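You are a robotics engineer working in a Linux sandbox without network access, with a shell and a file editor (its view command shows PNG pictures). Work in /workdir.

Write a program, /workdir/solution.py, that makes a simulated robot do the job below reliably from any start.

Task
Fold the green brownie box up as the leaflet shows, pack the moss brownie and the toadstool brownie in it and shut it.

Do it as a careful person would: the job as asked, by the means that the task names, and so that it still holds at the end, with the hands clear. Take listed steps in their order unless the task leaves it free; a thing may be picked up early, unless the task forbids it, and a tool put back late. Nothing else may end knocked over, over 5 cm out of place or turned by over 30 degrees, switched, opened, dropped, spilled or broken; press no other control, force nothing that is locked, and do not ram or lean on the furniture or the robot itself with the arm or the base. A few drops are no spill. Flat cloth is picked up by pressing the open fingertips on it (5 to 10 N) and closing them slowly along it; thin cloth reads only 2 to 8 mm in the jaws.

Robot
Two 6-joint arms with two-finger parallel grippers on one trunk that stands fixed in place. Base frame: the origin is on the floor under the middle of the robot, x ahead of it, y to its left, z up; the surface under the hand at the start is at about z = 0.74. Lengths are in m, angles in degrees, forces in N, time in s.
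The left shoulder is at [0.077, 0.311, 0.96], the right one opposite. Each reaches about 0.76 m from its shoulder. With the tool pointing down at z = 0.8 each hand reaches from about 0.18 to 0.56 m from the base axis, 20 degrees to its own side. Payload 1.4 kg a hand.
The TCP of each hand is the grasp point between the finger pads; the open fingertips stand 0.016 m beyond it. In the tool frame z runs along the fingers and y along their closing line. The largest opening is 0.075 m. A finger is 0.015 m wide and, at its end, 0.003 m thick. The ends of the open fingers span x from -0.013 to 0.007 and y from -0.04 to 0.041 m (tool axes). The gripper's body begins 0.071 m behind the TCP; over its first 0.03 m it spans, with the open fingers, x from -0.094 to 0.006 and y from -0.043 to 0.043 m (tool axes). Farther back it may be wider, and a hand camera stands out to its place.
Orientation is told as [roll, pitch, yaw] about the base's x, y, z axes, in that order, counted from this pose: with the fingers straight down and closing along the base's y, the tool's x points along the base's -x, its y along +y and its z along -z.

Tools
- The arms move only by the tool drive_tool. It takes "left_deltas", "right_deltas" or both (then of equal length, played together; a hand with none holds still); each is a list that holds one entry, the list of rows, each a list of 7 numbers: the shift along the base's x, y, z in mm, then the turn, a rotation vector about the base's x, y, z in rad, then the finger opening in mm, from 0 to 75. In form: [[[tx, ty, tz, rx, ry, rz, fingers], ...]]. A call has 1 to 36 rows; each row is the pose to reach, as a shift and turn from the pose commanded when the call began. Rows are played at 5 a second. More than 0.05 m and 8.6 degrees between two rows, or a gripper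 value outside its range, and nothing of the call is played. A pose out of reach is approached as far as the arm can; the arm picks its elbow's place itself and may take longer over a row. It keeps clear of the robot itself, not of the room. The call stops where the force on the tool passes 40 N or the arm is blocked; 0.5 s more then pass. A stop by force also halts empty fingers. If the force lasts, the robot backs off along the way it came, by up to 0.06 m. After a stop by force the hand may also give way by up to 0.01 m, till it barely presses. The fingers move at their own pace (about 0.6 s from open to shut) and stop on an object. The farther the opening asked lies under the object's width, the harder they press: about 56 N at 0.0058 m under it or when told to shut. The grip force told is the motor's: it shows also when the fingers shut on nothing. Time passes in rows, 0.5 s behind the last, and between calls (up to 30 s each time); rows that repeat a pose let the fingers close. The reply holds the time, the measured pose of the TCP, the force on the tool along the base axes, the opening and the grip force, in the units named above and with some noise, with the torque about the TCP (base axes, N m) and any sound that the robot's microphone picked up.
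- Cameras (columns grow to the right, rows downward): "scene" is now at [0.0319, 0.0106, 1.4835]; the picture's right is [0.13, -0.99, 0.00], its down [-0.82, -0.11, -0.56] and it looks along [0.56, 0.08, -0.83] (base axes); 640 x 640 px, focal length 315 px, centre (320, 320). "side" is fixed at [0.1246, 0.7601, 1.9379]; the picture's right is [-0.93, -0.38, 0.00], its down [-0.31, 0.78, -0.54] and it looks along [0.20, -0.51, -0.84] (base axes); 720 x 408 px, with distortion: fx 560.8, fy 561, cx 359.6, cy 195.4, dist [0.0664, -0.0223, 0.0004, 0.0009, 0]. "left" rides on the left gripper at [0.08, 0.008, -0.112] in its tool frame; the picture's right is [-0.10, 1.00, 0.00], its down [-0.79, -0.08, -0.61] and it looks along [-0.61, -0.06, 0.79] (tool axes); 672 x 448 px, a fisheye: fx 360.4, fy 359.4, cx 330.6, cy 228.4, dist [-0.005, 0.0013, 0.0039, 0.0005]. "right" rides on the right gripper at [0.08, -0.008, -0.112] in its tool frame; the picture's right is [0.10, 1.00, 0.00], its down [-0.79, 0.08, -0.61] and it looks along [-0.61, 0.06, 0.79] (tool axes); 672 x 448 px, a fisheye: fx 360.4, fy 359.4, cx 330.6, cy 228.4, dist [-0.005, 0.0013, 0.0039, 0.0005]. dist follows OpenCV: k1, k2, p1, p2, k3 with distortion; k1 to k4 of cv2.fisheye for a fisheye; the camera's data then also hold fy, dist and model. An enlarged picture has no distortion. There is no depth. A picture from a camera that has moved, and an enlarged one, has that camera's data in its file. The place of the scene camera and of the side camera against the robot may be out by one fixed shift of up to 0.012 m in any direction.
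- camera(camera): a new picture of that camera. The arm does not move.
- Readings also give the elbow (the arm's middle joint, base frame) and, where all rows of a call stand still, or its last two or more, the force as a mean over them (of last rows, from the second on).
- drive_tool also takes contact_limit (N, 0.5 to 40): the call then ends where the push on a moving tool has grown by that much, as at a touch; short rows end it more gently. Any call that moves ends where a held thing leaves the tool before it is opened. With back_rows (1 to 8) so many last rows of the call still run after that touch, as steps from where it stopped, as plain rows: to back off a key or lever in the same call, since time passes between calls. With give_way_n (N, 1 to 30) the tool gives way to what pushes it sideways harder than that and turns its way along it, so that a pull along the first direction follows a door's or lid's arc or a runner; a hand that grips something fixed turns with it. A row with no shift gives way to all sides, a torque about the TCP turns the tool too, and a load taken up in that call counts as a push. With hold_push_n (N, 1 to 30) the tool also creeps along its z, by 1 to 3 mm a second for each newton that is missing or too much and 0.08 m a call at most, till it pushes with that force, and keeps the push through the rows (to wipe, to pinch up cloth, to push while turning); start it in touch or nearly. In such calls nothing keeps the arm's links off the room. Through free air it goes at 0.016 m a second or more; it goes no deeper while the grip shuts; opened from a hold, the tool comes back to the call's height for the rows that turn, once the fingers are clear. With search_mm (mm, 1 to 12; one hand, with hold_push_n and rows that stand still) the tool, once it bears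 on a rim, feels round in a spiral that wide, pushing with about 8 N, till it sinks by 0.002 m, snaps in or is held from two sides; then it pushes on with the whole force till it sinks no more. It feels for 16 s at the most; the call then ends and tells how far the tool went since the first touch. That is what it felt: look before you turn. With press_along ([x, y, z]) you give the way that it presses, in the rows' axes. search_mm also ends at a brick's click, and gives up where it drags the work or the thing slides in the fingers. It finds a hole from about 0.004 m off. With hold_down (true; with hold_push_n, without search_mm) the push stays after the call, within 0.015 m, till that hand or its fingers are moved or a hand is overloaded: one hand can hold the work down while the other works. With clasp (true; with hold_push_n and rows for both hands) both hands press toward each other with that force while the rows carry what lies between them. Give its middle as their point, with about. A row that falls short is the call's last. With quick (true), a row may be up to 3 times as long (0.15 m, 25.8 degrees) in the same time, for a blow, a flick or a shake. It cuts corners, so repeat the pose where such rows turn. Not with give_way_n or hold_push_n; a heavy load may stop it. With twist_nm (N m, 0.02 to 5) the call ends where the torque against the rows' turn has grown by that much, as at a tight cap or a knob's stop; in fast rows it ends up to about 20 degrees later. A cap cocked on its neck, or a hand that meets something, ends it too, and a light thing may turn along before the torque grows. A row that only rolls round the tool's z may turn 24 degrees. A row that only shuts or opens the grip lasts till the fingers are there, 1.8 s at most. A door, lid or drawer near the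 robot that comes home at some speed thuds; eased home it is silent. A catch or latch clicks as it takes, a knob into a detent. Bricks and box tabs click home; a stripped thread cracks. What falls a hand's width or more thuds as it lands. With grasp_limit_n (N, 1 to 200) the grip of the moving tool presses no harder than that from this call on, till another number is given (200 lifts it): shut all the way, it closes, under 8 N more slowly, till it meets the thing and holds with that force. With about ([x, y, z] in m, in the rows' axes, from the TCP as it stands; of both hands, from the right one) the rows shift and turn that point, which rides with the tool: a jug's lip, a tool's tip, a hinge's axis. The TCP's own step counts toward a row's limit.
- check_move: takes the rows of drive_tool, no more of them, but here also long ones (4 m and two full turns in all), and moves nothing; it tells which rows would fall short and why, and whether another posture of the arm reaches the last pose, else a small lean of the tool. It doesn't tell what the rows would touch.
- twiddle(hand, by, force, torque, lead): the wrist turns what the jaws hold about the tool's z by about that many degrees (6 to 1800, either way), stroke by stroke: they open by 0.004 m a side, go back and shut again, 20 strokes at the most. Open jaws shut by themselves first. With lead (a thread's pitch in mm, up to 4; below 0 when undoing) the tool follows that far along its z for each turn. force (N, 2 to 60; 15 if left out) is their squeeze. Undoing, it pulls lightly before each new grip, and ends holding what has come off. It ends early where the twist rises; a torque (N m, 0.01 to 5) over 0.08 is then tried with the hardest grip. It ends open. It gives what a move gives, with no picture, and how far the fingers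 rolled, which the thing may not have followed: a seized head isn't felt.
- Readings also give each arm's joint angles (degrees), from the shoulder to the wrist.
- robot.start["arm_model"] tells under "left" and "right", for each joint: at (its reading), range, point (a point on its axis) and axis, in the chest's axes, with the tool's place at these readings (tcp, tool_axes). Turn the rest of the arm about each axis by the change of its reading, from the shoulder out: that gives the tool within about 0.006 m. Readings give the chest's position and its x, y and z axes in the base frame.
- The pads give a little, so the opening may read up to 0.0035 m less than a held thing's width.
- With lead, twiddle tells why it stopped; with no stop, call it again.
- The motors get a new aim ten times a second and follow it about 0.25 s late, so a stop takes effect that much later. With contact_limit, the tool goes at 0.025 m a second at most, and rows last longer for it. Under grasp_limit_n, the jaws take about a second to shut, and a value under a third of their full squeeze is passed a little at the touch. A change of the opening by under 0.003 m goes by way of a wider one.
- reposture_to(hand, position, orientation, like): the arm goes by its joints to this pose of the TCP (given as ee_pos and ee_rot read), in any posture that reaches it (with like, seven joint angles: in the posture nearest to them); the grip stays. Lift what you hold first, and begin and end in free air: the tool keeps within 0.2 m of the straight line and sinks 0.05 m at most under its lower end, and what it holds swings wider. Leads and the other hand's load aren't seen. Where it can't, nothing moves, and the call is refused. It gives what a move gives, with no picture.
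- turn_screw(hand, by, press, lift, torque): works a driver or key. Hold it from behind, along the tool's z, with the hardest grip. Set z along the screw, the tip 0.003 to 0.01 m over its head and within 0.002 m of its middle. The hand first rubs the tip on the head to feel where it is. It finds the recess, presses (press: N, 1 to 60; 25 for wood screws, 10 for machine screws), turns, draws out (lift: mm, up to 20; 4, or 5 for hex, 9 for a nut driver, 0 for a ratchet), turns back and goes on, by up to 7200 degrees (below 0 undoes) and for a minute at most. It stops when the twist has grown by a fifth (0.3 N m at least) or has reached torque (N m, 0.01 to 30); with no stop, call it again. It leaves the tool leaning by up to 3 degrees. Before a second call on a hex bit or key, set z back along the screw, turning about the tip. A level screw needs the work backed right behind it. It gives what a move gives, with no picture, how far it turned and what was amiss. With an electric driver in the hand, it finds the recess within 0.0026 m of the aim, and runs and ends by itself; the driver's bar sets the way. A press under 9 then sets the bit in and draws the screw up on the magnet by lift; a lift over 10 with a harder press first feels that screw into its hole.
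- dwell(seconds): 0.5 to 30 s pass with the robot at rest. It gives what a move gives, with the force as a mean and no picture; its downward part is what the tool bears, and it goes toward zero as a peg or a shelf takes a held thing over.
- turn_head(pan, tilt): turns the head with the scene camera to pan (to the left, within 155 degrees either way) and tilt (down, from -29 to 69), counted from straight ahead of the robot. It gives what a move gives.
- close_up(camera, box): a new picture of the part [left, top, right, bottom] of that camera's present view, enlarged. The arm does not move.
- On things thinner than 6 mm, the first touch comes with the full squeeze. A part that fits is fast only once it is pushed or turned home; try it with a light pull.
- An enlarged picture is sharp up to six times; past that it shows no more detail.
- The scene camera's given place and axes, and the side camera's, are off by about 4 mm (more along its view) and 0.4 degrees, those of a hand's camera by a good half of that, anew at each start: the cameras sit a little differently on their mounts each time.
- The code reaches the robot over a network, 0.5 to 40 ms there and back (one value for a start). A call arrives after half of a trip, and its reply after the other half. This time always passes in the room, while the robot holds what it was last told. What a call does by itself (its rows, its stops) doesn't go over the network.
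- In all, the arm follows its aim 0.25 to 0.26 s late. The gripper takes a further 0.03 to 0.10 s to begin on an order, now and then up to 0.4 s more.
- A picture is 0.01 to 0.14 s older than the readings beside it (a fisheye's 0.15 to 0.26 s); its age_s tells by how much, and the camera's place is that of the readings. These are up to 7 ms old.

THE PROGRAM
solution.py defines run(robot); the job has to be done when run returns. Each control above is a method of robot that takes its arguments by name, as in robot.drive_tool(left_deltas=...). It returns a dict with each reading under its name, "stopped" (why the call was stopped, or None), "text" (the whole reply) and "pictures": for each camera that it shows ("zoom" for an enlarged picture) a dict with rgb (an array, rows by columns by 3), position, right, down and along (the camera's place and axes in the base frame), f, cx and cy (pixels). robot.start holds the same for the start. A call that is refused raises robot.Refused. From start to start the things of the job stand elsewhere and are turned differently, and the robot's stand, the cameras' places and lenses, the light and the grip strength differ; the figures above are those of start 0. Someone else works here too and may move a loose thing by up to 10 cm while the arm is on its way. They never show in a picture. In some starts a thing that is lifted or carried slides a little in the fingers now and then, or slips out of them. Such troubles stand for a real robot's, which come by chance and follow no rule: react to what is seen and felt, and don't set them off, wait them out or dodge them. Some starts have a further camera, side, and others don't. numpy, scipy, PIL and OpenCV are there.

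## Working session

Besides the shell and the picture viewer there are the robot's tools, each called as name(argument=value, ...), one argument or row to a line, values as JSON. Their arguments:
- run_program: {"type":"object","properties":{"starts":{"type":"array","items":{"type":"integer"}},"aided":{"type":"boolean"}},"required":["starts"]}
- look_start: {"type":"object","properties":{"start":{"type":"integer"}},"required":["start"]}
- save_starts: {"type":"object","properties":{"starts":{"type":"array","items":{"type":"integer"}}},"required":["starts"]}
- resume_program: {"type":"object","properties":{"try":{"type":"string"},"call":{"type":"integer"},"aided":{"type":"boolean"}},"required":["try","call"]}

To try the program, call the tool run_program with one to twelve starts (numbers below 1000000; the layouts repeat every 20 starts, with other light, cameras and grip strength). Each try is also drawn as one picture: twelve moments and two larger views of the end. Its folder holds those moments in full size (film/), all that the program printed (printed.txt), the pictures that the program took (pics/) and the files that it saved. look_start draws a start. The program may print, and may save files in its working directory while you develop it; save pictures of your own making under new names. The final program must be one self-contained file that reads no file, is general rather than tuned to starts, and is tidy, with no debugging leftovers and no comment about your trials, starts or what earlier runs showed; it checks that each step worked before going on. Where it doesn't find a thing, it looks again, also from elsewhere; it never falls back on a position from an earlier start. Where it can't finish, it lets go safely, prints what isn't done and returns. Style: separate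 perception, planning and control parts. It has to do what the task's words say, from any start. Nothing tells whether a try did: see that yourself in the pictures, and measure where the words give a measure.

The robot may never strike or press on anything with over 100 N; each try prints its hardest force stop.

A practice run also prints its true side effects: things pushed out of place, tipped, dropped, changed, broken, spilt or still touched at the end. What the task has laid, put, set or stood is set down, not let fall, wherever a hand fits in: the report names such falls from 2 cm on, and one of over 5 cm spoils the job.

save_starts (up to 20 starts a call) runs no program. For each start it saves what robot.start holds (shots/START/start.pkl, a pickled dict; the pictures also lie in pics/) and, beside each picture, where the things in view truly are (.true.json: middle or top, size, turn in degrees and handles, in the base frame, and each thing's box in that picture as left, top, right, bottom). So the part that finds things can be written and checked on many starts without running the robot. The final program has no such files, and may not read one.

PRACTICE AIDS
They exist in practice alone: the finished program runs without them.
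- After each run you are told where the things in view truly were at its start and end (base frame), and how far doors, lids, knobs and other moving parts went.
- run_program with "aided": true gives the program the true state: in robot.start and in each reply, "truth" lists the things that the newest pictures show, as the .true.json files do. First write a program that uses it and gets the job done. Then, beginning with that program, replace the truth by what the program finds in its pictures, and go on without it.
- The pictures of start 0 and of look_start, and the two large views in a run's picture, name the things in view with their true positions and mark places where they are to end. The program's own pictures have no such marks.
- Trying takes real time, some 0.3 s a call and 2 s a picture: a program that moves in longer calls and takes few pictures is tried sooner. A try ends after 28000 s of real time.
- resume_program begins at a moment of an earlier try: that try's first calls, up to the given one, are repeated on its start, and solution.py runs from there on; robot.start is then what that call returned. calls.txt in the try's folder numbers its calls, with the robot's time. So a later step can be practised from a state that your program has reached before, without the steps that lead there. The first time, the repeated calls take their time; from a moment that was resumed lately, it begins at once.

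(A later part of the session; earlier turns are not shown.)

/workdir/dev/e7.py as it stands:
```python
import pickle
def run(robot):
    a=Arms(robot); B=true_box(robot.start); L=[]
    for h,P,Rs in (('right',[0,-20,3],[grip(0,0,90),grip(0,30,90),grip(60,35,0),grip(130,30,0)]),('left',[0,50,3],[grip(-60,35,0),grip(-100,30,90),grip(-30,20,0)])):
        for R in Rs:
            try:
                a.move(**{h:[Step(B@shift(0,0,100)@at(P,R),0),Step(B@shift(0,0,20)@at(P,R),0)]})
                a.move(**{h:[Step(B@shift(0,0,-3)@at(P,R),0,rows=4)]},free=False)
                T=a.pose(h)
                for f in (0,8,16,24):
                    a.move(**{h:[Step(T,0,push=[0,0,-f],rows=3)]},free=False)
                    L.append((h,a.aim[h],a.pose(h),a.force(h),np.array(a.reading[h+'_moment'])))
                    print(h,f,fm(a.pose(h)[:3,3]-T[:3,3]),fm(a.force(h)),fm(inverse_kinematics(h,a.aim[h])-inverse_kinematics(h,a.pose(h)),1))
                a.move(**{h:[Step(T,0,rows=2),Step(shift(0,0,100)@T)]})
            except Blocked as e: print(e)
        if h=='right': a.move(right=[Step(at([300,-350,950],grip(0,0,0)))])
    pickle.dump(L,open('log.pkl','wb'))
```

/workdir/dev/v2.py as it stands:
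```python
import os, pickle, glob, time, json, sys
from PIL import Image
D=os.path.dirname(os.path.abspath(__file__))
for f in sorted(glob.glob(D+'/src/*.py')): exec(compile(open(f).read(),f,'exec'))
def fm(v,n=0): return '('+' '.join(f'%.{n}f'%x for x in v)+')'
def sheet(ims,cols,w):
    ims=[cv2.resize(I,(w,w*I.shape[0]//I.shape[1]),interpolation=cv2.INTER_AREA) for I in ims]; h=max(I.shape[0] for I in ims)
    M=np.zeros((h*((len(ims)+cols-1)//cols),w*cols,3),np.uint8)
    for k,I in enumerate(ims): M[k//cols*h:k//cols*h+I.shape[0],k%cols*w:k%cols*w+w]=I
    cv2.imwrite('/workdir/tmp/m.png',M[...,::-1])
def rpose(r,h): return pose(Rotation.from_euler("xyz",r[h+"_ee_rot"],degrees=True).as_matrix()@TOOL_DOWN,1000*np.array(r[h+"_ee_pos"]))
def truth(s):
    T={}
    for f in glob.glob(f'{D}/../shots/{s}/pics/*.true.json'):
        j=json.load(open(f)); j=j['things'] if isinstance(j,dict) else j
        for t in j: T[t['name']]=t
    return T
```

```bash
cd /workdir; cut -c1-160 runs/050_start3/log.txt | head -48
```

```text
0 0s == find the blank
3 3s   mount left True (1.1 -0.9 3.2 0.0 0.1 -0.1)
4 3s   mount right True (1.9 0.2 -1.8 -0.0 0.1 0.1)
8 5s  #8 S ok 510*0.90 (497 -119)-29 mv3 err(8 -1 1)-0.1 t0/0 
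8 5s =>  
8 5s == loosen the near side
9 10s look loosen_side:1246>drag_blank:1235>pin:1174>approach:1161 
11 11s  #11 R ok 197*0.92 (486 -120)-29 mv12 err(-3 -2 1)-0.2 t0/0 
18 23s look loosen_side:1246>drag_blank:1241 
21 24s  #20 S ok 282*0.93 (424 -198)-18 mv21 err(-3 -4 -1)-0.1 t0/0 
21 24s  #21 R ok 281*0.88 (423 -199)-18 mv2 err(-4 -5 -0)-0.2 t0/0 
22 27s look loosen_side:1246>drag_blank:1235>pin:1174>approach:1161 
24 28s  #24 R ok 171*0.98 (422 -198)-18 mv1 err(-5 -4 -0)-0.2 t0/0 
33 42s look loosen_side:1246>drag_blank:1241 
36 43s  #35 S ok 284*0.89 (409 -213)-12 mv6 err(-4 -4 -1)-0.0 t0/0 
36 43s  #36 R ok 214*0.94 (409 -212)-12 mv1 err(-4 -3 -0)-0.0 t0/0 
37 47s look loosen_side:1246>drag_blank:1235>pin:1174>approach:1161 
39 48s  #39 R ok 179*0.99 (408 -212)-12 mv0 err(-5 -3 -0)-0.1 t0/0 
49 62s look loosen_side:1246>drag_blank:1241 
52 63s  #51 S ok 324*0.85 (406 -216)-9 mv1 err(-5 -3 0)-0.2 t0/0 
52 63s  #52 R ok 206*0.97 (405 -216)-9 mv1 err(-6 -3 1)-0.2 t0/0 
53 68s look loosen_side:1247>approach:1161 
55 69s  #55 R ok 160*0.80 (402 -214)-9 mv3 err(-9 -1 1)-0.3 t0/0 
60 76s   jaws right 74.9->56.4 (51,20)
62 81s   jaws right 51.4->74.4 (75,None)
63 83s look loosen_side:1266 
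66 84s  #65 S ok 281*0.93 (400 -214)-9 mv2 err(-8 -1 0)-0.3 t0/0 ns=2~2/0
66 84s  #66 R ok 133*0.79 (399 -214)-9 mv1 err(-9 -1 1)-0.3 t0/0 
66 84s =>  
66 84s == loosen the near side
67 87s look loosen_side:1247>approach:1161 
69 88s  #69 R ok 155*0.74 (399 -214)-9 mv1 err(-9 -1 1)-0.3 t0/0 
74 95s   jaws right 74.9->52.6 (51,20)
76 99s   jaws right 50.9->74.2 (75,None)
77 101s look loosen_side:1266 
80 102s  #79 S ok 283*0.94 (400 -214)-9 mv1 err(-9 -1 0)-0.4 t0/0 ns=2~1/0
80 102s  #80 R ok 132*0.80 (399 -214)-9 mv1 err(-10 -1 0)-0.4 t0/0 
80 102s =>  
80 102s == loosen the near side
81 106s look loosen_side:1247>approach:1161 
83 107s  #83 R ok 160*0.74 (399 -214)-9 mv0 err(-10 -1 1)-0.4 t0/0 
90 116s   jaws right 74.6->52.8 (51,20)
92 119s   jaws right 50.6->73.9 (75,None)
93 121s look loosen_side:1266 
96 122s  #95 S ok 280*0.94 (399 -214)-9 mv0 err(-10 -1 0)-0.3 t0/0 ns=2~2/0
96 122s  #96 R ok 133*0.80 (399 -214)-9 mv0 err(-10 -1 0)-0.3 t0/0 
96 122s =>  
96 122s == loosen the near side
```

```bash
cd /workdir; cut -c1-170 runs/050_start13/log.txt | grep -v '^[0-9]* [0-9]*s look' | head -120
```

```text
0 0s == find the blank
3 3s   mount left True (3.4 -0.1 -3.8 0.0 0.2 0.2)
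4 3s   mount right True (0.7 0.6 -5.7 -0.0 0.0 0.1)
8 5s  #8 S ok 531*0.85 (450 -148)-2 mv2 err(3 -4 1)-1.2 t0/0 
8 5s =>  
8 5s == loosen the near side
11 11s  #11 R ok 179*0.93 (448 -147)-2 mv2 err(1 -3 1)-1.2 t0/0 
19 21s  #18 S ok 328*0.90 (423 -201)-6 mv16 err(-0 -6 -1)-0.7 t0/0 
19 21s  #19 R ok 223*0.83 (421 -201)-6 mv2 err(-2 -6 -0)-0.7 t0/0 
22 25s  #22 R ok 187*0.89 (421 -201)-6 mv0 err(-2 -6 -1)-0.7 t0/0 
30 35s  #29 S ok 318*0.93 (418 -206)-6 mv7 err(-1 -6 -1)-1.0 t0/0 
30 35s  #30 R ok 218*0.87 (417 -206)-6 mv1 err(-2 -6 -0)-1.0 t0/0 
33 40s  #33 R ok 169*0.66 (417 -207)-6 mv1 err(-2 -7 -0)-0.9 t0/0 
38 47s   jaws right 74.8->51.2 (51,20)
40 51s   jaws right 50.8->74.0 (75,None)
44 54s  #43 S ok 279*0.96 (416 -206)-6 mv2 err(-1 -6 -1)-1.0 t0/0 ns=1~2/0
44 54s  #44 R ok 134*0.80 (415 -207)-6 mv1 err(-2 -7 -1)-0.9 t0/0 
44 54s =>  
44 54s == loosen the near side
47 59s  #47 R ok 175*0.70 (415 -207)-6 mv0 err(-2 -7 -1)-0.9 t0/0 
52 66s   jaws right 74.4->51.2 (51,20)
54 70s   jaws right 50.8->74.0 (75,None)
58 73s  #57 S ok 278*0.93 (414 -207)-6 mv1 err(-3 -7 -1)-0.8 t0/0 ns=2~2/0
58 73s  #58 R ok 133*0.77 (413 -207)-6 mv1 err(-4 -7 -0)-0.8 t0/0 
58 73s =>  
58 73s == loosen the near side
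61 77s  #61 R ok 184*0.77 (414 -207)-6 mv0 err(-3 -7 -1)-0.8 t0/0 
67 85s   jaws right 74.4->53.6 (51,20)
69 89s   jaws right 50.4->74.4 (75,None)
73 92s  #72 S ok 279*0.94 (412 -206)-6 mv2 err(-3 -6 0)-0.8 t0/0 ns=2~2/0
73 92s  #73 R ok 133*0.80 (411 -206)-6 mv0 err(-4 -6 0)-0.8 t0/0 
73 92s =>  
73 92s == loosen the near side
76 96s  #76 R ok 177*0.72 (412 -206)-6 mv0 err(-3 -6 0)-0.8 t0/0 
83 105s   jaws right 74.8->51.6 (51,20)
85 109s   jaws right 50.4->73.6 (75,None)
89 112s  #88 S ok 279*0.91 (410 -206)-6 mv2 err(-3 -6 -1)-0.9 t0/0 ns=2~2/0
89 112s  #89 R ok 132*0.77 (409 -206)-6 mv0 err(-4 -6 -0)-0.9 t0/0 
89 112s =>  
89 112s == loosen the near side
92 116s  #92 R ok 177*0.68 (409 -206)-6 mv0 err(-4 -6 -1)-0.9 t0/0 
98 124s   jaws right 74.4->52.8 (51,20)
100 128s   jaws right 52.8->74.0 (75,None)
104 130s  #103 S ok 228*0.89 (408 -206)-6 mv1 err(-4 -6 1)-0.9 t0/0 
104 130s  #104 R ok 133*0.79 (408 -206)-6 mv0 err(-4 -6 1)-0.9 t0/0 
104 130s =>  ns=8
104 130s == loosen the far side
107 136s  #107 R ok 202*0.79 (408 -207)-6 mv0 err(-4 -7 1)-1.0 t0/0 
116 147s  #115 S ok 240*0.95 (383 -214)-3 mv10 err(-4 -7 -0)-1.0 t0/0 
116 147s  #116 R ok 215*0.78 (383 -213)-3 mv0 err(-4 -6 -0)-1.0 t0/0 
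119 153s  #119 R ok 213*0.71 (384 -213)-3 mv1 err(-3 -6 -0)-0.9 t0/0 
128 167s   jaws right 74.8->69.2 (51,20)
130 171s   jaws right 59.2->74.4 (75,None)
134 174s  #133 S ok 262*0.87 (380 -213)-3 mv3 err(-3 -6 1)-0.5 t0/0 
134 174s  #134 R ok 158*0.78 (380 -213)-3 mv0 err(-3 -6 0)-0.6 t0/0 
134 174s =>  ns=8 fs=10
134 174s == fold the far side up
137 179s  #137 R ok 237*0.76 (381 -213)-3 mv0 err(-2 -6 0)-0.6 t0/0 
140 186s  #140 L ok 216*0.80 (380 -212)-2 mv1 err(-3 -5 0)-0.4 t0/0 
145 192s  #145 R ok 216*0.83 (384 -215)-2 mv4 err(-3 -4 0)-0.1 t0/0 
154 218s  #153 R ok 186*0.96 (383 -216)-2 mv2 err(-5 -4 0)-0.1 t0/0 fs=151~1/151 ffe=-49~16/-45 fbe=-44~1/-45
154 218s  #154 S ok 140*0.83 (384 -217)-2 mv1 err(-4 -5 0)-0.1 t0/0 ffe=-45~2/-45
159 235s  #158 R ok 143*0.92 (382 -217)-2 mv2 err(-6 -5 0)+0.1 t0/0 fs=161~1/161 ffe=-57~18/-77 fbe=-77~1/-77
159 235s  #159 S ok 142*0.80 (384 -217)-2 mv2 err(-4 -5 0)-0.1 t0/0 ffe=-76~2/-77
164 242s  #163 R ok 222*0.86 (386 -217)-2 mv2 err(-2 -4 -0)-0.2 t0/0 ffe=-41~6/-44
164 242s  #164 S ok 184*0.76 (385 -218)-2 mv1 err(-3 -5 -0)-0.2 t0/0 ffe=-41~6/-44
164 242s =>  ns=9 fs=95 ffe=-41 fbe=-43
164 242s == fold the near side up
167 247s  #167 L ok 319*0.84 (384 -217)-2 mv1 err(-4 -4 -0)-0.1 t0/0 ffe=-46~5/-44
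170 251s  #170 R ok 239*0.85 (384 -217)-2 mv0 err(-4 -4 -0)-0.1 t0/0 ffe=-44~1/-44
175 257s  #175 L ok 215*0.83 (384 -219)-2 mv1 err(-4 -7 0)-0.2 t0/0 
185 284s  #184 L ok 96*0.96 (386 -218)-2 mv2 err(-4 -5 0)-0.2 t0/0 ns=160~1/161 nfe=-78~2/-78 nbe=-75~8/-78
185 284s  #185 S ok 156*0.95 (386 -218)-2 mv0 err(-4 -5 0)-0.2 t0/0 nbe=-78~1/-78
190 291s  #189 L ok 302*0.87 (386 -219)-2 mv1 err(-4 -6 1)-0.3 t0/0 nfe=-45~1/-44
190 291s  #190 S ok 138*0.86 (386 -218)-2 mv1 err(-4 -5 1)-0.3 t0/0 
190 291s =>  ns=96 nfe=-45 nbe=-43 fs=96 ffe=-44 fbe=-44
190 291s == fold the near front ear in
193 296s  #193 R ok 306*0.93 (386 -217)-2 mv1 err(-4 -4 1)-0.2 t0/0 
196 303s  #196 L ok 323*0.90 (386 -215)-2 mv2 err(-4 -2 0)-0.1 t0/0 
204 315s  #204 R ok 131*0.93 (385 -215)-2 mv1 err(-5 -2 -1)-0.1 t0/0 
206 319s   jaws right 44.4->2.4 (0,30)
210 338s   jaws right 2.4->24.4 (24,None)
213 340s  #213 R ok 386*0.94 (385 -215)-2 mv0 err(-4 -1 -0)-0.2 t0/0 ns=92~1/91
213 340s =>  ns=92 nfe=89 nbe=-44 fs=96 ffe=-44 fbe=-44
213 340s == fold the far front ear in
216 346s  #216 R ok 268*0.84 (385 -216)-3 mv1 err(-4 -2 -0)-0.5 t0/0 
218 350s   jaws right 44.4->2.4 (0,30)
222 368s   jaws right 2.4->24.0 (24,None)
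225 370s  #225 R ok 200*0.90 (384 -216)-2 mv0 err(-7 -2 -0)+0.3 t0/0 fs=91~1/92 ffe=90~1/89 fbe=-44~1/-42
225 370s =>  ns=92 nfe=90 nbe=-44 fs=91 ffe=90 fbe=-44
225 370s == fold the far back ear in
228 376s  #228 R ok 303*0.88 (384 -218)-2 mv2 err(-7 -3 -1)+0.2 t0/0 
230 380s   jaws right 44.0->2.4 (0,30)
234 397s   jaws right 2.4->24.4 (24,None)
237 400s  #237 R ok 279*0.88 (381 -216)-3 mv4 err(-7 -1 -0)-0.4 t0/0 fs=90~1/90
237 400s =>  ns=91 nfe=89 nbe=-44 fs=90 ffe=89 fbe=89
237 400s == fold the near back ear in
240 405s  #240 R ok 241*0.95 (383 -217)-3 mv2 err(-5 -2 -0)-0.4 t0/0 
242 410s   jaws right 44.4->2.4 (0,30)
246 428s   jaws right 2.4->24.4 (24,None)
249 430s  #249 R ok 481*0.93 (379 -217)-5 mv4 err(-3 -3 -0)-0.4 t0/0 ns=92~0/92 nbe=91~1/90
249 430s =>  ns=92 nfe=89 nbe=91 fs=91 ffe=89 fbe=89
249 430s == roll the front wall over
253 438s  #253 R ok 182*0.95 (378 -216)-5 mv0 err(-4 -2 -0)-0.4 t0/0 
256 441s  #256 L ok 332*0.86 (378 -216)-5 mv1 err(-4 -2 -0)-0.3 t0/0 
258 445s   jaws right 36.4->2.0 (0,200)
268 461s  #266 S ok 233*0.88 (404 -120)-4 mv4 err(-5 -5 -1)-0.1 t0/0 T=4~4/5 I=6~4/4 ns=89~1/88
268 461s  #267 L ok 112*0.94 (405 -119)-4 mv1 err(-4 -4 -1)-0.3 t0/0 T=4~4/5 I=6~4/4
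268 461s  #268 R ok 152*0.93 (404 -119)-4 mv0 err(-5 -4 -1)-0.2 t0/0 T=4~4/5 I=6~4/4
272 467s roll 2 (15 57 43) (19 52 51) (-7 7 6) F=61.1 T=32.4 ns=88.2 ffe=89.4 I=9.6 nbe=90.2 nfe=89.3 fs=90.4 fbe=88.6
275 469s roll 4 (20 99 23) (19 86 42) (6 -6 -0) T=48.1 F=33.3 ns=88.2 I=11.9 ffe=84.3 nbe=90.2 nfe=89.3 fbe=88.6 fs=89.1
277 471s roll 5 (18 90 27) (18 75 44) (1 2 -2) F=38.3 T=49.0 ns=88.2 ffe=84.6 I=11.3 nbe=90.2 nfe=89.3 fs=88.7 fbe=88.6
279 473s roll 6 (19 76 33) (17 60 43) (-3 5 3) F=50.3 T=47.3 ffe=85.4 ns=88.2 I=9.4 nbe=90.2 nfe=89.3 fs=87.7 fbe=88.6
281 476s roll 7 (16 75 21) (14 48 39) (-4 5 4) F=52.0 ffe=85.8 T=42.8 ns=88.6 nbe=90.2 I=32.8 nfe=89.3 fs=87.6 fbe=88.6
286 481s  #285 L NO 199*0.36 (404 -119)-4 mv0 err(-6 -3 -4)-0.2 t0/3 F=90~2/50 T=90~10/35 I=62~10/42 fs=90~2/87 ffe=90~2/85
286 481s  #286 S ok 106*0.92 (406 -120)-4 mv2 err(-4 -4 -3)-0.5 t0/3 F=90~1/50 T=91~10/35 I=62~10/42 fs=88~1/87 ffe=90~2/85
289 486s   jaws right 2.4->24.0 (24,None)
290 487s =>  F=90 T=91 I=62 ns=89 nfe=90 nbe=90 fs=88 ffe=90 fbe=89
290 487s == click its tabs home
294 492s  #293 L NO 254*0.31 (406 -120)-4 mv0 err(-5 19 -5)-10.5 t0/3 F=90~1/59 T=91~10/34 I=62~10/26 fs=88~1/84 ffe=90~2/84
```

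```bash
cd /workdir; cat dev/ov.py; cat dev/calls.py; python3 dev/calls.py 050_start6 64 78; python3 dev/ov.py 050_start6 67,80,83 3 600
```

```text
# ov.py RUN n1,n2,.. [cols] [width] [raw]: logged views with the fitted borders (yellow found, red not), guess in blue
from v2 import *
def rundir(r): return glob.glob(f'{D}/../runs/{r}*')[0]
def load(r): return pickle.load(open(rundir(r)+'/log.pkl','rb'))
def getview(r,L,n):
    a=L['all'][n]; fs=sorted(glob.glob(f'{rundir(r)}/pics/*.png'),key=lambda x:int(os.path.basename(x).split('_')[0])); f=fs[sorted(L['all']).index(n)-len(L['all'])]
    return View(a['camera'],{**a['pic'],'rgb':np.array(Image.open(f).convert('RGB'))},*a['args'])
def belief_of(s):
    b=Belief(); b.x,b.P,b.base=s[0].copy(),s[1].copy(),s[2].copy(); return b
def frames_of(b,v): return np.array(list(panel_poses(inv(b.camera(v))@b.base,b.angles).values()))
def overlay(v,after=None,before=None,text=''):
    I=v.picture['rgb'].astype(float); I=255*np.clip(I/np.percentile(I,99),0,1)**.8
    if after is not None: I[v.clear==0]*=[.8,.8,1]
    I=np.uint8(I).copy(); slope=np.float32(np.dstack(np.gradient(v.green)[::-1]))
    if before is not None:
        for p in green_borders(v,before)[2]: cv2.circle(I,tuple(np.int32(p.round())),1,(0,80,255),-1)
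    if after is not None:
        pn,pt,px,n=green_borders(v,after)
        if len(px):
            o=np.arange(-2,3)-.7; ok=(-(sample(slope,px[:,None]+o[:,None]*n[:,None])*n[:,None]).sum(2)).sum(1)>.3
            for p,k in zip(px,ok): cv2.circle(I,tuple(np.int32(p.round())),2,(255,255,0) if k else (255,0,0),-1)
    cv2.putText(I,text,(4,22),0,.7,(255,0,255),2); return I
if __name__=='__main__':
    r=sys.argv[1]; L=load(r); ims=[]; A=sys.argv[3:]+[None]*3
    for n in map(int,sys.argv[2].split(',')):
        v=getview(r,L,n); w=[w for w in L['views'] if w['n']==n]
        ims.append(overlay(v,frames_of(belief_of(w[0]['after']),v),frames_of(belief_of(w[0]['before']),v),str(n)) if w and not A[2] else overlay(v,text=str(n)))
    sheet(ims,int(A[0] or 3),int(A[1] or 500))
# calls.py RUN a b: per call the true tip in the card frame (by the belief at the next view), aim lead, gap, force
from ov import *
r=sys.argv[1]; L=load(r); a,b=int(sys.argv[2]),int(sys.argv[3])
for n,name,k,rep,wh in L['calls']:
    if not a<=n<=b or name in('camera','close_up'): continue
    w=[w for w in L['views'] if w['n']<=n] or L['views'][:1]; B=belief_of(w[-1]['after']); o=''
    for h in HANDS:
        if h+'_deltas' in k:
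            T=inv(B.base)@tool_pose(h,inverse_kinematics(h,rpose(rep,h))+B.joint_errors(h))
            o+=' %s[%d] tip%s z%s y%s g%.1f F%s M%s'%(h[0],len(k[h+'_deltas'][0]),fm(apply(T,TIP),1),fm(T[:3,2],2),fm(T[:3,1],2),rep[h+'_finger_gap']*1000,fm(B.base[:3,:3].T@rep[h+'_contact_force']),fm(B.base[:3,:3].T@rep[h+'_moment'],2))
    print(n,wh.split('>')[0].split(':')[-1],name[:5],o,rep.get('heard',''),(rep.get('stopped') or '')[:60])
65 1247 drive  r[17] tip(-102.4 -25.2 27.3) z(0.08 0.00 -1.00) y(-1.00 -0.00 -0.08) g75.0 F(1 -0 3) M(0.04 0.10 -0.10)  
66 1247 dwell   
68 1250 drive  r[2] tip(-103.2 -27.0 11.0) z(0.08 -0.01 -1.00) y(-1.00 -0.00 -0.08) g75.0 F(2 -1 2) M(-0.02 0.12 0.13)  
69 1250 drive  r[2] tip(-101.7 -24.4 11.7) z(0.09 -0.00 -1.00) y(-1.00 0.00 -0.09) g75.0 F(5 2 -4) M(0.00 0.12 0.08)  
70 1251 drive  r[11] tip(-103.9 -25.5 1.0) z(0.08 0.00 -1.00) y(-1.00 0.00 -0.08) g74.7 F(3 3 10) M(-0.13 0.50 -0.07)  
71 1257 drive  r[1] tip(-104.0 -25.6 0.9) z(0.08 0.00 -1.00) y(-1.00 0.00 -0.08) g74.7 F(2 2 9) M(-0.02 0.43 -0.13)  
72 1257 drive  r[1] tip(-104.2 -25.9 0.8) z(0.08 0.00 -1.00) y(-1.00 0.00 -0.08) g74.7 F(0 1 11) M(-0.01 0.43 -0.11)  
73 1257 drive  r[1] tip(-104.6 -26.2 0.4) z(0.07 0.01 -1.00) y(-1.00 0.00 -0.07) g74.9 F(-2 -1 9) M(-0.03 0.12 -0.14)  
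74 1258 drive  r[1] tip(-111.2 -25.8 -0.3) z(0.03 0.02 -1.00) y(-1.00 0.00 -0.03) g52.3 F(-4 -1 9) M(0.01 -0.29 -0.06)  
75 1260 drive  r[10] tip(-107.5 -26.3 12.8) z(-0.52 0.01 -0.85) y(-0.85 -0.01 0.52) g50.6 F(-3 -0 13) M(-0.11 -0.27 -0.08)  
76 1262 drive  r[3] tip(-115.5 -25.8 19.8) z(-0.56 0.02 -0.83) y(-0.83 -0.00 0.56) g74.4 F(-3 -0 16) M(0.01 -0.36 -0.03)  
77 1263 drive  r[7] tip(-110.5 -23.1 80.8) z(-0.54 0.03 -0.84) y(-0.84 -0.01 0.54) g75.0 F(0 -1 -3) M(0.06 -0.09 -0.01)  
78 1266 dwell   
```

View /workdir/tmp/m.png

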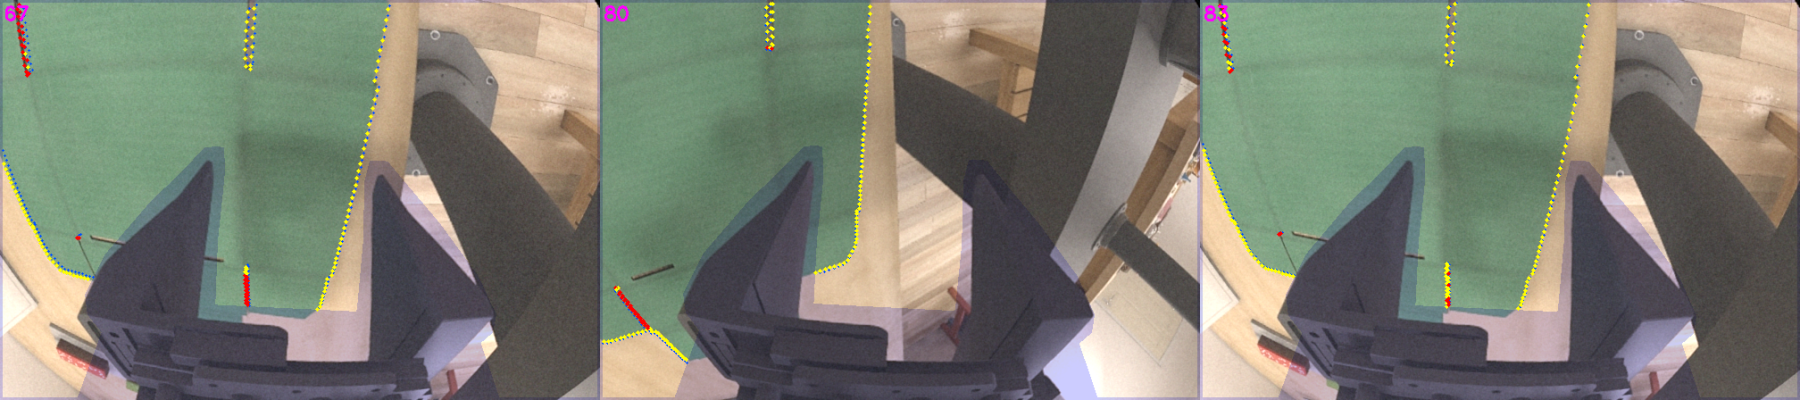

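```bash
cd /workdir; cut -c1-170 runs/050_start1/log.txt | grep -v '^[0-9]* [0-9]*s look' | grep -E '==|=>|!!|roll|heard|stopped|jaws| NO ' | cut -c1-150 | head -150
```

```text
0 0s == find the blank
8 5s =>  
8 5s == loosen the near side
44 57s   jaws right 74.9->52.6 (51,20)
46 61s   jaws right 50.8->74.2 (75,None)
50 64s =>  
50 64s == loosen the near side
141 181s   jaws right 74.9->52.9 (51,20)
143 185s   jaws right 52.9->74.2 (75,None)
147 188s =>  ns=7
147 188s == loosen the far side
205 268s   jaws right 74.9->69.5 (51,20)
207 273s   jaws right 50.4->73.8 (75,None)
211 275s =>  ns=8 fs=4
211 275s == loosen the far side
223 294s   jaws right 74.5->68.0 (51,20)
225 298s   jaws right 59.4->74.2 (75,None)
229 301s =>  ns=8 fs=12
229 301s == fold the far side up
256 354s =>  ns=9 fs=84 ffe=-26 fbe=-3
256 354s == fold the far side up
274 388s  #273 R NO 157*0.64 (378 -225)-4 mv0 err(-7 -2 0)-0.1 t0/0 fs=155~7/140 ffe=-55~22/-11 fbe=-55~22/-11
279 395s =>  ns=9 fs=84 ffe=-27 fbe=-3
279 395s == fold the far side up
306 453s =>  ns=9 fs=84 ffe=-29 fbe=-2
306 453s == fold the far side up
335 513s =>  ns=9 fs=85 ffe=-8 fbe=-10
335 513s == fold the far side up
362 570s =>  ns=9 fs=95 ffe=-34 fbe=-42
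362 570s == fold the near side up
389 619s =>  ns=96 nfe=-45 nbe=-43 fs=95 ffe=-41 fbe=-42
389 619s == fold the near front ear in
404 646s   jaws right 43.6->2.2 (0,30)
408 664s   jaws right 2.2->24.5 (24,None)
411 667s =>  ns=91 nfe=90 nbe=-44 fs=95 ffe=-42 fbe=-42
411 667s == fold the far front ear in
416 676s   jaws right 44.3->2.9 (0,30)
420 693s   jaws right 2.2->24.1 (24,None)
423 695s =>  ns=91 nfe=90 nbe=-44 fs=91 ffe=90 fbe=-42
423 695s == fold the far back ear in
428 705s   jaws right 44.3->2.5 (0,30)
432 723s   jaws right 2.2->24.1 (24,None)
435 725s =>  ns=91 nfe=90 nbe=-44 fs=90 ffe=90 fbe=89
435 725s == fold the near back ear in
440 735s   jaws right 44.3->2.2 (0,30)
444 753s   jaws right 2.2->24.5 (24,None)
447 755s =>  ns=91 nfe=90 nbe=91 fs=90 ffe=89 fbe=89
447 755s == roll the front wall over
456 768s   jaws right 36.4->2.2 (0,200)
470 790s roll 2 (12 53 42) (19 52 51) (-5 4 4) T=87.1 I=11.9 F=86.0 ns=88.5 ffe=89.4 nbe=90.3 nfe=89.9 fs=89.9 fbe=88.8
473 793s roll 4 (12 86 23) (19 86 42) (4 -12 -1) F=87.8 T=79.5 ns=88.9 ffe=89.5 I=65.7 nbe=90.3 nfe=89.4 fs=89.9 fbe=88.8
475 794s roll 5 (10 80 27) (18 75 44) (-1 0 -3) F=87.7 T=80.5 ns=88.8 I=57.0 ffe=89.5 nbe=90.3 nfe=89.4 fs=89.9 fbe=88.8
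477 796s roll 6 (11 70 30) (17 60 43) (-2 2 1) F=87.2 T=79.0 I=52.9 ffe=89.5 ns=88.7 nbe=90.3 nfe=89.4 fs=89.9 fbe=88.8
479 797s roll 7 (11 63 21) (14 48 39) (-6 6 3) F=88.1 I=58.9 T=83.0 ffe=89.5 ns=88.7 nbe=90.3 nfe=89.5 fs=89.9 fbe=88.8
487 805s   jaws right 2.2->24.1 (24,None)
488 807s =>  F=89 T=92 I=63 ns=89 nfe=90 nbe=90 fs=90 ffe=90 fbe=89
488 807s == click its tabs home
494 818s   jaws left 34.2->8.6 (0,200)
497 823s   jaws left 8.6->8.6 (0,20)
498 824s   jaws left 8.6->9.4 (0,8)
505 831s =>  F=89 T=84 I=75 ns=90 nfe=90 nbe=90 fs=90 ffe=90 fbe=89
505 831s == click its tabs home
511 840s   jaws left 34.6->8.6 (0,200)
514 844s   jaws left 8.6->9.0 (0,20)
515 845s   jaws left 9.0->9.0 (0,8)
516 847s   heard click, click
522 853s =>  F=89 T=85 I=95 ns=91 nfe=90 nbe=90 fs=90 ffe=90 fbe=89
522 853s == fold the far wing up
524 857s   jaws left 36.0->8.6 (0,25)
537 873s   jaws right 49.7->1.8 (0,200)
543 906s   jaws right 1.8->29.9 (30,None)
548 910s =>  F=89 T=87 I=95 B=39 ns=91 nfe=90 nbe=90 fs=90 fw=92 ffe=90 fbe=89
548 910s == fold the near wing up
559 923s   jaws right 49.7->1.8 (0,200)
563 946s   jaws right 1.8->29.9 (30,None)
568 950s =>  F=89 T=88 I=95 B=40 ns=91 nw=94 nfe=90 nbe=90 fs=90 fw=92 ffe=90 fbe=89
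568 950s == fold the flap up
580 964s   jaws right 59.8->2.2 (0,200)
584 978s   jaws right 2.2->30.2 (30,None)
589 982s =>  F=89 T=88 I=95 B=36 f=55 ns=91 nw=94 nfe=90 nbe=90 fs=90 fw=92 ffe=90 fbe=89
589 982s == pack the moss brownie
591 985s   jaws left 8.6->29.9 (30,None)
608 1005s   jaws left 72.0->42.5 (0,7)
616 1016s   jaws left 40.3->56.5 (56,None)
624 1026s =>  F=89 T=88 I=95 B=36 f=55 ns=91 nw=94 nfe=90 nbe=90 fs=90 fw=92 ffe=90 fbe=89
624 1026s == pack the toadstool brownie
640 1043s   jaws left 72.0->41.0 (0,7)
643 1048s  #643 L NO 95*0.00 (408 -106)-1 mv0 err(60 27 1)-6.3 t0/0 T=88~6/79 I=95~6/100
650 1056s   jaws left 40.7->55.4 (56,None)
654 1064s  #654 S NO 493*0.06 (341 -134)5 mv0 err(83 23 0)-1.5 t0/0 T=89~6 I=97~6
660 1067s =>  F=89 T=89 I=98 B=35 f=55 ns=91 nw=94 nfe=90 nbe=90 fs=90 fw=92 ffe=90 fbe=89
660 1067s == pack the toadstool brownie
676 1085s   jaws left 72.0->40.7 (0,7)
679 1089s  #679 L NO 102*0.47 (250 -159)7 mv0 err(-2 -1 1)-2.0 t0/0 T=88~6/79 I=98~6/100
686 1095s   jaws left 40.3->56.2 (56,None)
694 1106s =>  F=89 T=88 I=98 B=35 f=55 ns=91 nw=94 nfe=90 nbe=90 fs=90 fw=92 ffe=90 fbe=89
694 1106s == shut the lid
695 1111s !! <run_path>.Stumble: left hand out of reach, approached as far as the arm can: row 19 (row 19: the arm would meet the robot's body; short 
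697 1113s   jaws right 74.9->74.9 (90,None)
700 1117s   jaws left 0.0->24.8 (25,None)
705 1125s =>  F=89 T=88 I=98 B=33 f=54 ns=91 nw=94 nfe=90 nbe=90 fs=90 fw=92 ffe=90 fbe=89
705 1125s == shut the lid
706 1130s !! <run_path>.Stumble: left hand out of reach, approached as far as the arm can: row 18 (row 18: the arm would meet the robot's body; short 
708 1133s   jaws right 74.9->74.9 (90,None)
711 1137s   jaws left 0.0->24.8 (25,None)
716 1145s =>  F=89 T=88 I=98 B=33 f=54 ns=91 nw=94 nfe=90 nbe=90 fs=90 fw=92 ffe=90 fbe=89
716 1145s == shut the lid
717 1150s !! <run_path>.Stumble: left hand out of reach, approached as far as the arm can: row 18 (row 18: the arm would meet the robot's body; short 
```

```bash
cd /workdir; diff <(sed -n '/def loosen_side/,/def fold_side/p' dev/old/src_048/e_job.py) <(sed -n '/def loosen_side/,/def fold_side/p' dev/src/e_job.py); echo; python3 dev/calls.py 050_start13 119 131 | cut -c1-130; echo; grep -n 'jaws right.*51,20\|=> ' runs/048_start13/log.txt | head -8;  grep -n "flip\|def pinch" -r dev/lab.py dev/e7.py dev/e6.py | head
```

```text
8c8
<         self.move(right=[Step(lifted(down, 1)), Step(down, push=-20 * Z, at=outer, rows=6)])
---
>         self.move(right=[Step(lifted(down, -2), rows=3), Step(down, push=-20 * Z, at=outer, rows=7)])
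25c25
<     def fold_side(self, name, bend=154):
---
>     def fold_side(self, name):

120 1250 drive  r[2] tip(103.4 -25.7 13.3) z(-0.09 -0.00 -1.00) y(-1.00 -0.00 0.09) g74.8 F(0 0 3) M(-0.10 0.02 -0.06)  
121 1251 drive  r[11] tip(96.9 -25.9 -2.0) z(-0.10 0.00 -0.99) y(-0.99 -0.00 0.10) g74.8 F(3 2 18) M(-0.21 -0.78 -0.06)  
122 1257 drive  r[1] tip(96.6 -25.8 -2.3) z(-0.09 0.01 -1.00) y(-1.00 -0.00 0.09) g74.8 F(5 2 18) M(-0.16 -0.76 -0.06)  
123 1257 drive  r[1] tip(96.8 -25.8 -2.5) z(-0.09 0.01 -1.00) y(-1.00 -0.00 0.09) g74.8 F(4 3 19) M(-0.16 -0.76 -0.03)  
124 1257 drive  r[1] tip(96.7 -25.5 -2.9) z(-0.08 0.01 -1.00) y(-1.00 -0.00 0.08) g74.8 F(4 2 18) M(-0.20 -0.76 -0.04)  
125 1257 drive  r[1] tip(96.6 -25.1 -3.0) z(-0.07 0.01 -1.00) y(-1.00 -0.00 0.07) g74.8 F(5 1 18) M(-0.13 -0.74 -0.03)  
126 1257 drive  r[1] tip(96.7 -24.6 -3.5) z(-0.06 0.02 -1.00) y(-1.00 -0.00 0.06) g74.8 F(6 1 17) M(-0.13 -0.72 0.01)  
127 1257 drive  r[1] tip(96.3 -24.5 -3.9) z(-0.05 0.02 -1.00) y(-1.00 -0.01 0.05) g74.8 F(8 2 18) M(-0.26 0.53 -0.14)  
128 1258 drive  r[1] tip(95.8 -24.1 -3.6) z(-0.05 0.02 -1.00) y(-1.00 -0.01 0.05) g69.2 F(6 1 18) M(-0.17 0.49 -0.13)  
129 1260 drive  r[10] tip(94.0 -22.4 16.4) z(0.53 0.04 -0.85) y(-0.85 -0.01 -0.53) g59.2 F(0 -0 18) M(-0.18 0.70 0.19)  
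130 1262 drive  r[3] tip(99.3 -22.5 20.7) z(0.55 0.03 -0.84) y(-0.84 -0.00 -0.55) g74.4 F(0 -0 17) M(-0.11 0.52 0.08)  
131 1263 drive  r[7] tip(107.0 -22.5 89.0) z(0.58 0.03 -0.82) y(-0.82 0.00 -0.58) g75.2 F(-0 0 -2) M(0.05 -0.14 -0.07)  

3:5 4s =>  
23:47 60s =>  
27:58 79s   jaws right 74.8->66.4 (51,20)
32:64 86s =>  ns=9
41:90 123s   jaws right 74.8->68.0 (51,20)
46:96 130s =>  ns=10 fs=9
66:132 191s =>  ns=10 fs=95 ffe=-20 fbe=-11
86:166 245s =>  ns=95 nfe=-44 nbe=-41 fs=95 ffe=-40 fbe=-35
dev/lab.py:61:    def flip(s,h,name,L,spin,v,pinch=20,push=20,roll=33):
dev/lab.py:65:        s.snap(h,'flip '+name)
dev/lab.py:78:        a.play({h:[(a.aim[h],75)]*3}); s.lift(h,50); s.snap(h,'flipped '+name); s.look('flipped %.1f'%g,apply(inv(s.B),F[:3,3]))
dev/lab.py:79:        if s.ang.get(name,9)<6.5: s.flip(h,name,L,spin,v,pinch,push,roll)
```

```bash
cd /workdir; sed -n '/== pack the moss/,/== shut/p' runs/050_start1/log.txt | cut -c1-150; python3 dev/calls.py 050_start1 636 655 | cut -c1-140
```

```text
589 982s == pack the moss brownie
591 985s   jaws left 8.6->29.9 (30,None)
594 991s look pack:1503 
596 992s  #596 S ok 501*0.93 (409 -107)-2 mv0 err(-7 0 1)+0.2 t0/0 T=88~6 I=95~6
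600 995s  #600 moss brownie (392 191 748)67 true (402 192 748)67 t0
603 999s  #603 moss brownie (391 196 748)66 true (402 192 748)67 t0
608 1005s   jaws left 72.0->42.5 (0,7)
609 1009s look pack:1506>carry:1538 l g40 F(-4 5 -0)
611 1010s  #611 L ok 110*0.72 (409 -107)-2 mv0 err(-7 0 1)+0.1 t0/0 T=88~6/79 I=95~6/100
616 1016s   jaws left 40.3->56.5 (56,None)
618 1023s look pack:1509 
620 1024s  #620 S ok 479*0.93 (408 -106)-1 mv1 err(-7 0 1)+0.7 t0/0 T=88~6 I=95~6
624 1026s  #624 moss brownie (382 -115 743)0 true (388 -115 743)178 t0
624 1026s =>  F=89 T=88 I=95 B=36 f=55 ns=91 nw=94 nfe=90 nbe=90 fs=90 fw=92 ffe=90 fbe=89
624 1026s == pack the toadstool brownie
626 1028s look pack:1503 
628 1029s  #628 S ok 480*0.92 (408 -106)-1 mv0 err(-7 0 1)+0.7 t0/0 T=88~6 I=95~6
632 1032s  #632 toadstool brownie (502 145 748)67 true (513 146 748)67 t0
635 1036s  #635 toadstool brownie (501 150 748)66 true (513 146 748)67 t0
640 1043s   jaws left 72.0->41.0 (0,7)
641 1047s look pack:1506>carry:1538 l g41 F(3 -2 1)
643 1048s  #643 L NO 95*0.00 (408 -106)-1 mv0 err(60 27 1)-6.3 t0/0 T=88~6/79 I=95~6/100
645 1048s  #645 S ok 486*0.88 (341 -134)6 mv4 err(-7 -1 1)+0.5 t0/0 T=88~6/79 I=95~6/100
645 1048s  #643 L ok 280*0.81 (341 -134)5 mv0 err(-7 -1 1)+0.5 t0/0 T=89~6/79 I=97~6/100
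650 1056s   jaws left 40.7->55.4 (56,None)
652 1063s look pack:1509 
654 1064s  #654 S NO 493*0.06 (341 -134)5 mv0 err(83 23 0)-1.5 t0/0 T=89~6 I=97~6
656 1064s  #656 S ok 324*0.77 (250 -159)7 mv10 err(-8 -2 1)+0.0 t0/0 T=89~6 I=98~6
660 1067s  #660 toadstool brownie (376 -141 740)8 true (384 -142 740)8 t0
660 1067s =>  F=89 T=89 I=98 B=35 f=55 ns=91 nw=94 nfe=90 nbe=90 fs=90 fw=92 ffe=90 fbe=89
660 1067s == pack the toadstool brownie
662 1069s look pack:1503 
664 1070s  #664 S ok 324*0.79 (250 -159)7 mv0 err(-8 -2 1)+0.0 t0/0 T=88~6 I=98~6
668 1072s  #668 toadstool brownie (376 -141 740)8 true (384 -142 740)8 t0
671 1078s  #671 toadstool brownie (375 -134 748)11 true (384 -142 740)8 t0
676 1085s   jaws left 72.0->40.7 (0,7)
677 1088s look pack:1506>carry:1538 l g40 F(1 -5 -1)
679 1089s  #679 L NO 102*0.47 (250 -159)7 mv0 err(-2 -1 1)-2.0 t0/0 T=88~6/79 I=98~6/100
681 1089s  #681 S ok 192*0.91 (246 -161)9 mv5 err(-6 -3 1)-0.3 t0/0 T=88~6/79 I=98~6/100
681 1089s  #679 L ok 103*0.83 (245 -160)9 mv1 err(-7 -2 1)-0.2 t0/0 T=88~6/79 I=98~6/100
686 1095s   jaws left 40.3->56.2 (56,None)
688 1103s look pack:1509 
690 1104s  #690 S ok 301*0.81 (246 -160)9 mv1 err(-6 -2 1)-0.3 t0/0 T=88~6 I=98~6
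694 1106s  #694 toadstool brownie (280 -169 743)7 true (286 -169 743)7 t0
694 1106s =>  F=89 T=88 I=98 B=35 f=55 ns=91 nw=94 nfe=90 nbe=90 fs=90 fw=92 ffe=90 fbe=89
694 1106s == shut the lid
```

```bash
cd /workdir; sed -n '1,/== fold the near side/p' runs/050_start1/log.txt | grep -v ' look ' | grep -v 'R ok.*mv[01] ' | cut -c1-130 | head -90
```

```text
0 0s == find the blank
3 3s   mount left True (1.5 1.4 5.3 -0.1 0.0 0.3)
4 3s   mount right True (-0.9 1.6 0.6 -0.1 -0.0 0.0)
8 5s  #8 S ok 267*0.91 (263 -132)3 mv4 err(-7 -5 1)+0.1 t0/0 
8 5s =>  
8 5s == loosen the near side
11 11s  #11 R ok 178*0.75 (265 -132)3 mv3 err(-5 -5 1)+0.1 t0/0 
21 25s  #20 S ok 329*0.87 (366 -194)-6 mv42 err(-1 -7 0)+0.2 t0/0 
21 25s  #21 R ok 219*0.84 (363 -193)-6 mv3 err(-4 -6 1)-0.0 t0/0 
35 43s  #34 S ok 329*0.88 (398 -213)-10 mv8 err(-3 -7 0)+0.2 t0/0 
44 57s   jaws right 74.9->52.6 (51,20)
46 61s   jaws right 50.8->74.2 (75,None)
50 64s  #49 S ok 292*0.97 (395 -212)-10 mv2 err(-4 -6 1)-0.0 t0/0 ns=1~2/0
50 64s =>  
50 64s == loosen the near side
65 85s  #64 S ok 305*0.95 (400 -216)-11 mv2 err(-6 -5 -1)-0.5 t0/0 
81 105s  #80 S ok 308*0.95 (406 -217)-12 mv1 err(-6 -6 0)-0.6 t0/0 
97 125s  #96 S ok 326*0.89 (401 -219)-11 mv3 err(-7 -5 -1)-0.5 t0/0 
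113 146s  #112 S ok 329*0.88 (402 -220)-10 mv4 err(-6 -5 0)-0.3 t0/0 
128 165s  #127 S ok 332*0.88 (400 -219)-10 mv4 err(-7 -5 0)+0.0 t0/0 
141 181s   jaws right 74.9->52.9 (51,20)
143 185s   jaws right 52.9->74.2 (75,None)
147 188s  #146 S ok 231*0.92 (400 -219)-10 mv1 err(-6 -5 -0)-0.1 t0/0 
147 188s =>  ns=7
147 188s == loosen the far side
161 208s  #160 S ok 265*0.92 (373 -218)-7 mv6 err(-7 -4 1)+0.0 t0/0 
177 229s  #176 S ok 270*0.94 (372 -218)-5 mv4 err(-7 -5 -1)-0.4 t0/0 
192 248s  #191 S ok 287*0.94 (370 -218)-4 mv4 err(-7 -4 1)+0.2 t0/0 
205 268s   jaws right 74.9->69.5 (51,20)
207 273s   jaws right 50.4->73.8 (75,None)
211 275s  #210 S ok 277*0.95 (371 -218)-4 mv1 err(-7 -4 0)+0.2 t0/0 fs=5~3/3
211 275s =>  ns=8 fs=4
211 275s == loosen the far side
223 294s   jaws right 74.5->68.0 (51,20)
225 298s   jaws right 59.4->74.2 (75,None)
229 301s  #228 S ok 284*0.95 (371 -218)-4 mv0 err(-7 -4 1)+0.4 t0/0 fs=11~3/13
229 301s =>  ns=8 fs=12
229 301s == fold the far side up
235 314s  #235 L ok 243*0.81 (371 -217)-3 mv1 err(-7 -3 1)+0.6 t0/0 
241 321s  #241 R ok 188*0.84 (374 -218)-3 mv4 err(-7 -0 0)+0.7 t0/0 
251 347s  #250 R ok 138*0.66 (372 -220)-3 mv3 err(-10 -1 0)+0.9 t0/0 fs=157~2/140 ffe=-55~22/-10 fbe=-67~3/-10
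251 347s  #251 S ok 177*0.72 (375 -221)-4 mv3 err(-7 -2 1)+0.5 t0/0 fs=157~2/140 ffe=-53~21/-10 fbe=-67~3/-10
256 354s  #255 R ok 168*0.79 (376 -224)-4 mv3 err(-6 -4 1)+0.2 t0/0 fs=84~1/83 ffe=-26~12/-1 fbe=-36~12/-1
256 354s  #256 S ok 195*0.92 (376 -223)-4 mv1 err(-6 -3 1)+0.2 t0/0 ffe=-26~12/-1 fbe=-3~2/-1
256 354s =>  ns=9 fs=84 ffe=-26 fbe=-3
256 354s == fold the far side up
262 361s  #262 L ok 210*0.82 (376 -223)-4 mv0 err(-6 -3 1)+0.2 t0/0 ffe=-26~12/-1
268 368s  #268 R ok 130*0.91 (378 -225)-4 mv3 err(-6 -2 0)-0.1 t0/0 ffe=-26~12/-1
274 388s  #273 R NO 157*0.64 (378 -225)-4 mv0 err(-7 -2 0)-0.1 t0/0 fs=155~7/140 ffe=-55~22/-11 fbe=-55~22/-11
274 388s  #274 S ok 169*0.71 (378 -226)-4 mv1 err(-7 -3 1)-0.2 t0/0 fs=155~3/140 ffe=-54~22/-11 fbe=-54~20/-11
279 395s  #278 R ok 183*0.80 (378 -228)-4 mv2 err(-7 -4 1)+0.7 t0/0 fs=84~1/84 ffe=-27~12/-1 fbe=-27~12/-1
279 395s  #279 S ok 188*0.90 (378 -227)-4 mv1 err(-7 -3 1)+0.7 t0/0 ffe=-27~12/-1 fbe=-3~2/-1
279 395s =>  ns=9 fs=84 ffe=-27 fbe=-3
279 395s == fold the far side up
285 402s  #285 L ok 205*0.80 (378 -227)-4 mv0 err(-7 -3 0)+0.6 t0/0 ffe=-27~12/-1
290 408s  #290 R ok 186*0.62 (380 -228)-5 mv2 err(-6 -2 0)+0.4 t0/0 ffe=-27~12/-1
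296 428s  #295 R ok 150*0.74 (378 -228)-4 mv2 err(-8 -2 0)+0.7 t0/0 fs=143~2/140 ffe=-45~20/-11 fbe=-20~3/-11
296 428s  #296 S ok 134*0.73 (379 -229)-5 mv1 err(-7 -3 0)+0.4 t0/0 ffe=-40~18/-11 fbe=-19~3/-11
301 445s  #300 R ok 149*0.68 (377 -229)-5 mv2 err(-9 -3 0)+0.3 t0/0 fs=151~4/142 ffe=-59~22/-15 fbe=-55~21/-15
301 445s  #301 S ok 141*0.74 (379 -229)-5 mv2 err(-7 -3 0)+0.2 t0/0 fs=151~4/142 ffe=-57~21/-15 fbe=-55~21/-15
306 453s  #305 R ok 143*0.83 (382 -231)-5 mv3 err(-5 -3 1)+0.0 t0/0 fs=85~1/85 ffe=-29~12/-1 fbe=-27~12/-1
306 453s  #306 S ok 182*0.95 (380 -230)-5 mv2 err(-7 -2 1)+0.1 t0/0 ffe=-29~12/-1 fbe=-2~2/-1
306 453s =>  ns=9 fs=84 ffe=-29 fbe=-2
306 453s == fold the far side up
312 459s  #312 L ok 197*0.82 (380 -231)-5 mv0 err(-7 -3 1)+0.1 t0/0 
319 467s  #319 R ok 244*0.84 (381 -232)-5 mv2 err(-7 -3 0)-0.1 t0/0 
325 488s  #325 S ok 134*0.81 (381 -232)-5 mv2 err(-7 -2 1)-0.1 t0/0 ffe=-36~16/-14 fbe=-18~3/-14
330 505s  #330 S ok 124*0.86 (382 -232)-5 mv2 err(-7 -2 0)+0.8 t0/0 ffe=-35~12/-21 fbe=-24~2/-21
335 513s  #334 R ok 179*0.89 (384 -233)-6 mv2 err(-5 -2 1)+0.4 t0/0 ffe=-8~3/-9 fbe=-10~5/-9
335 513s  #335 S ok 197*0.86 (383 -234)-6 mv1 err(-6 -3 1)+0.5 t0/0 
335 513s =>  ns=9 fs=85 ffe=-8 fbe=-10
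335 513s == fold the far side up
341 519s  #341 L ok 234*0.85 (383 -234)-6 mv0 err(-6 -3 1)+0.5 t0/0 
346 525s  #346 R ok 219*0.87 (385 -235)-6 mv2 err(-6 -1 0)-0.1 t0/0 
352 546s  #351 R ok 152*0.91 (384 -236)-6 mv2 err(-8 -2 0)+0.2 t0/0 fs=147~1/146 ffe=-39~17/-27 fbe=-28~1/-27
352 546s  #352 S ok 127*0.87 (385 -237)-6 mv1 err(-7 -3 0)-0.1 t0/0 ffe=-38~16/-27
357 563s  #356 R ok 119*0.98 (383 -238)-6 mv2 err(-9 -3 0)-0.1 t0/0 fs=160~1/160 ffe=-57~22/-74 fbe=-73~1/-74
357 563s  #357 S ok 134*0.79 (385 -237)-6 mv2 err(-7 -2 1)-0.2 t0/0 ffe=-57~22/-74
362 570s  #361 R ok 200*0.91 (387 -238)-6 mv2 err(-5 -2 1)+0.6 t0/0 ffe=-33~7/-42 fbe=-42~3/-42
362 570s  #362 S ok 182*0.89 (386 -239)-6 mv1 err(-6 -3 1)+0.6 t0/0 ffe=-34~7/-42
362 570s =>  ns=9 fs=95 ffe=-34 fbe=-42
362 570s == fold the near side up
```

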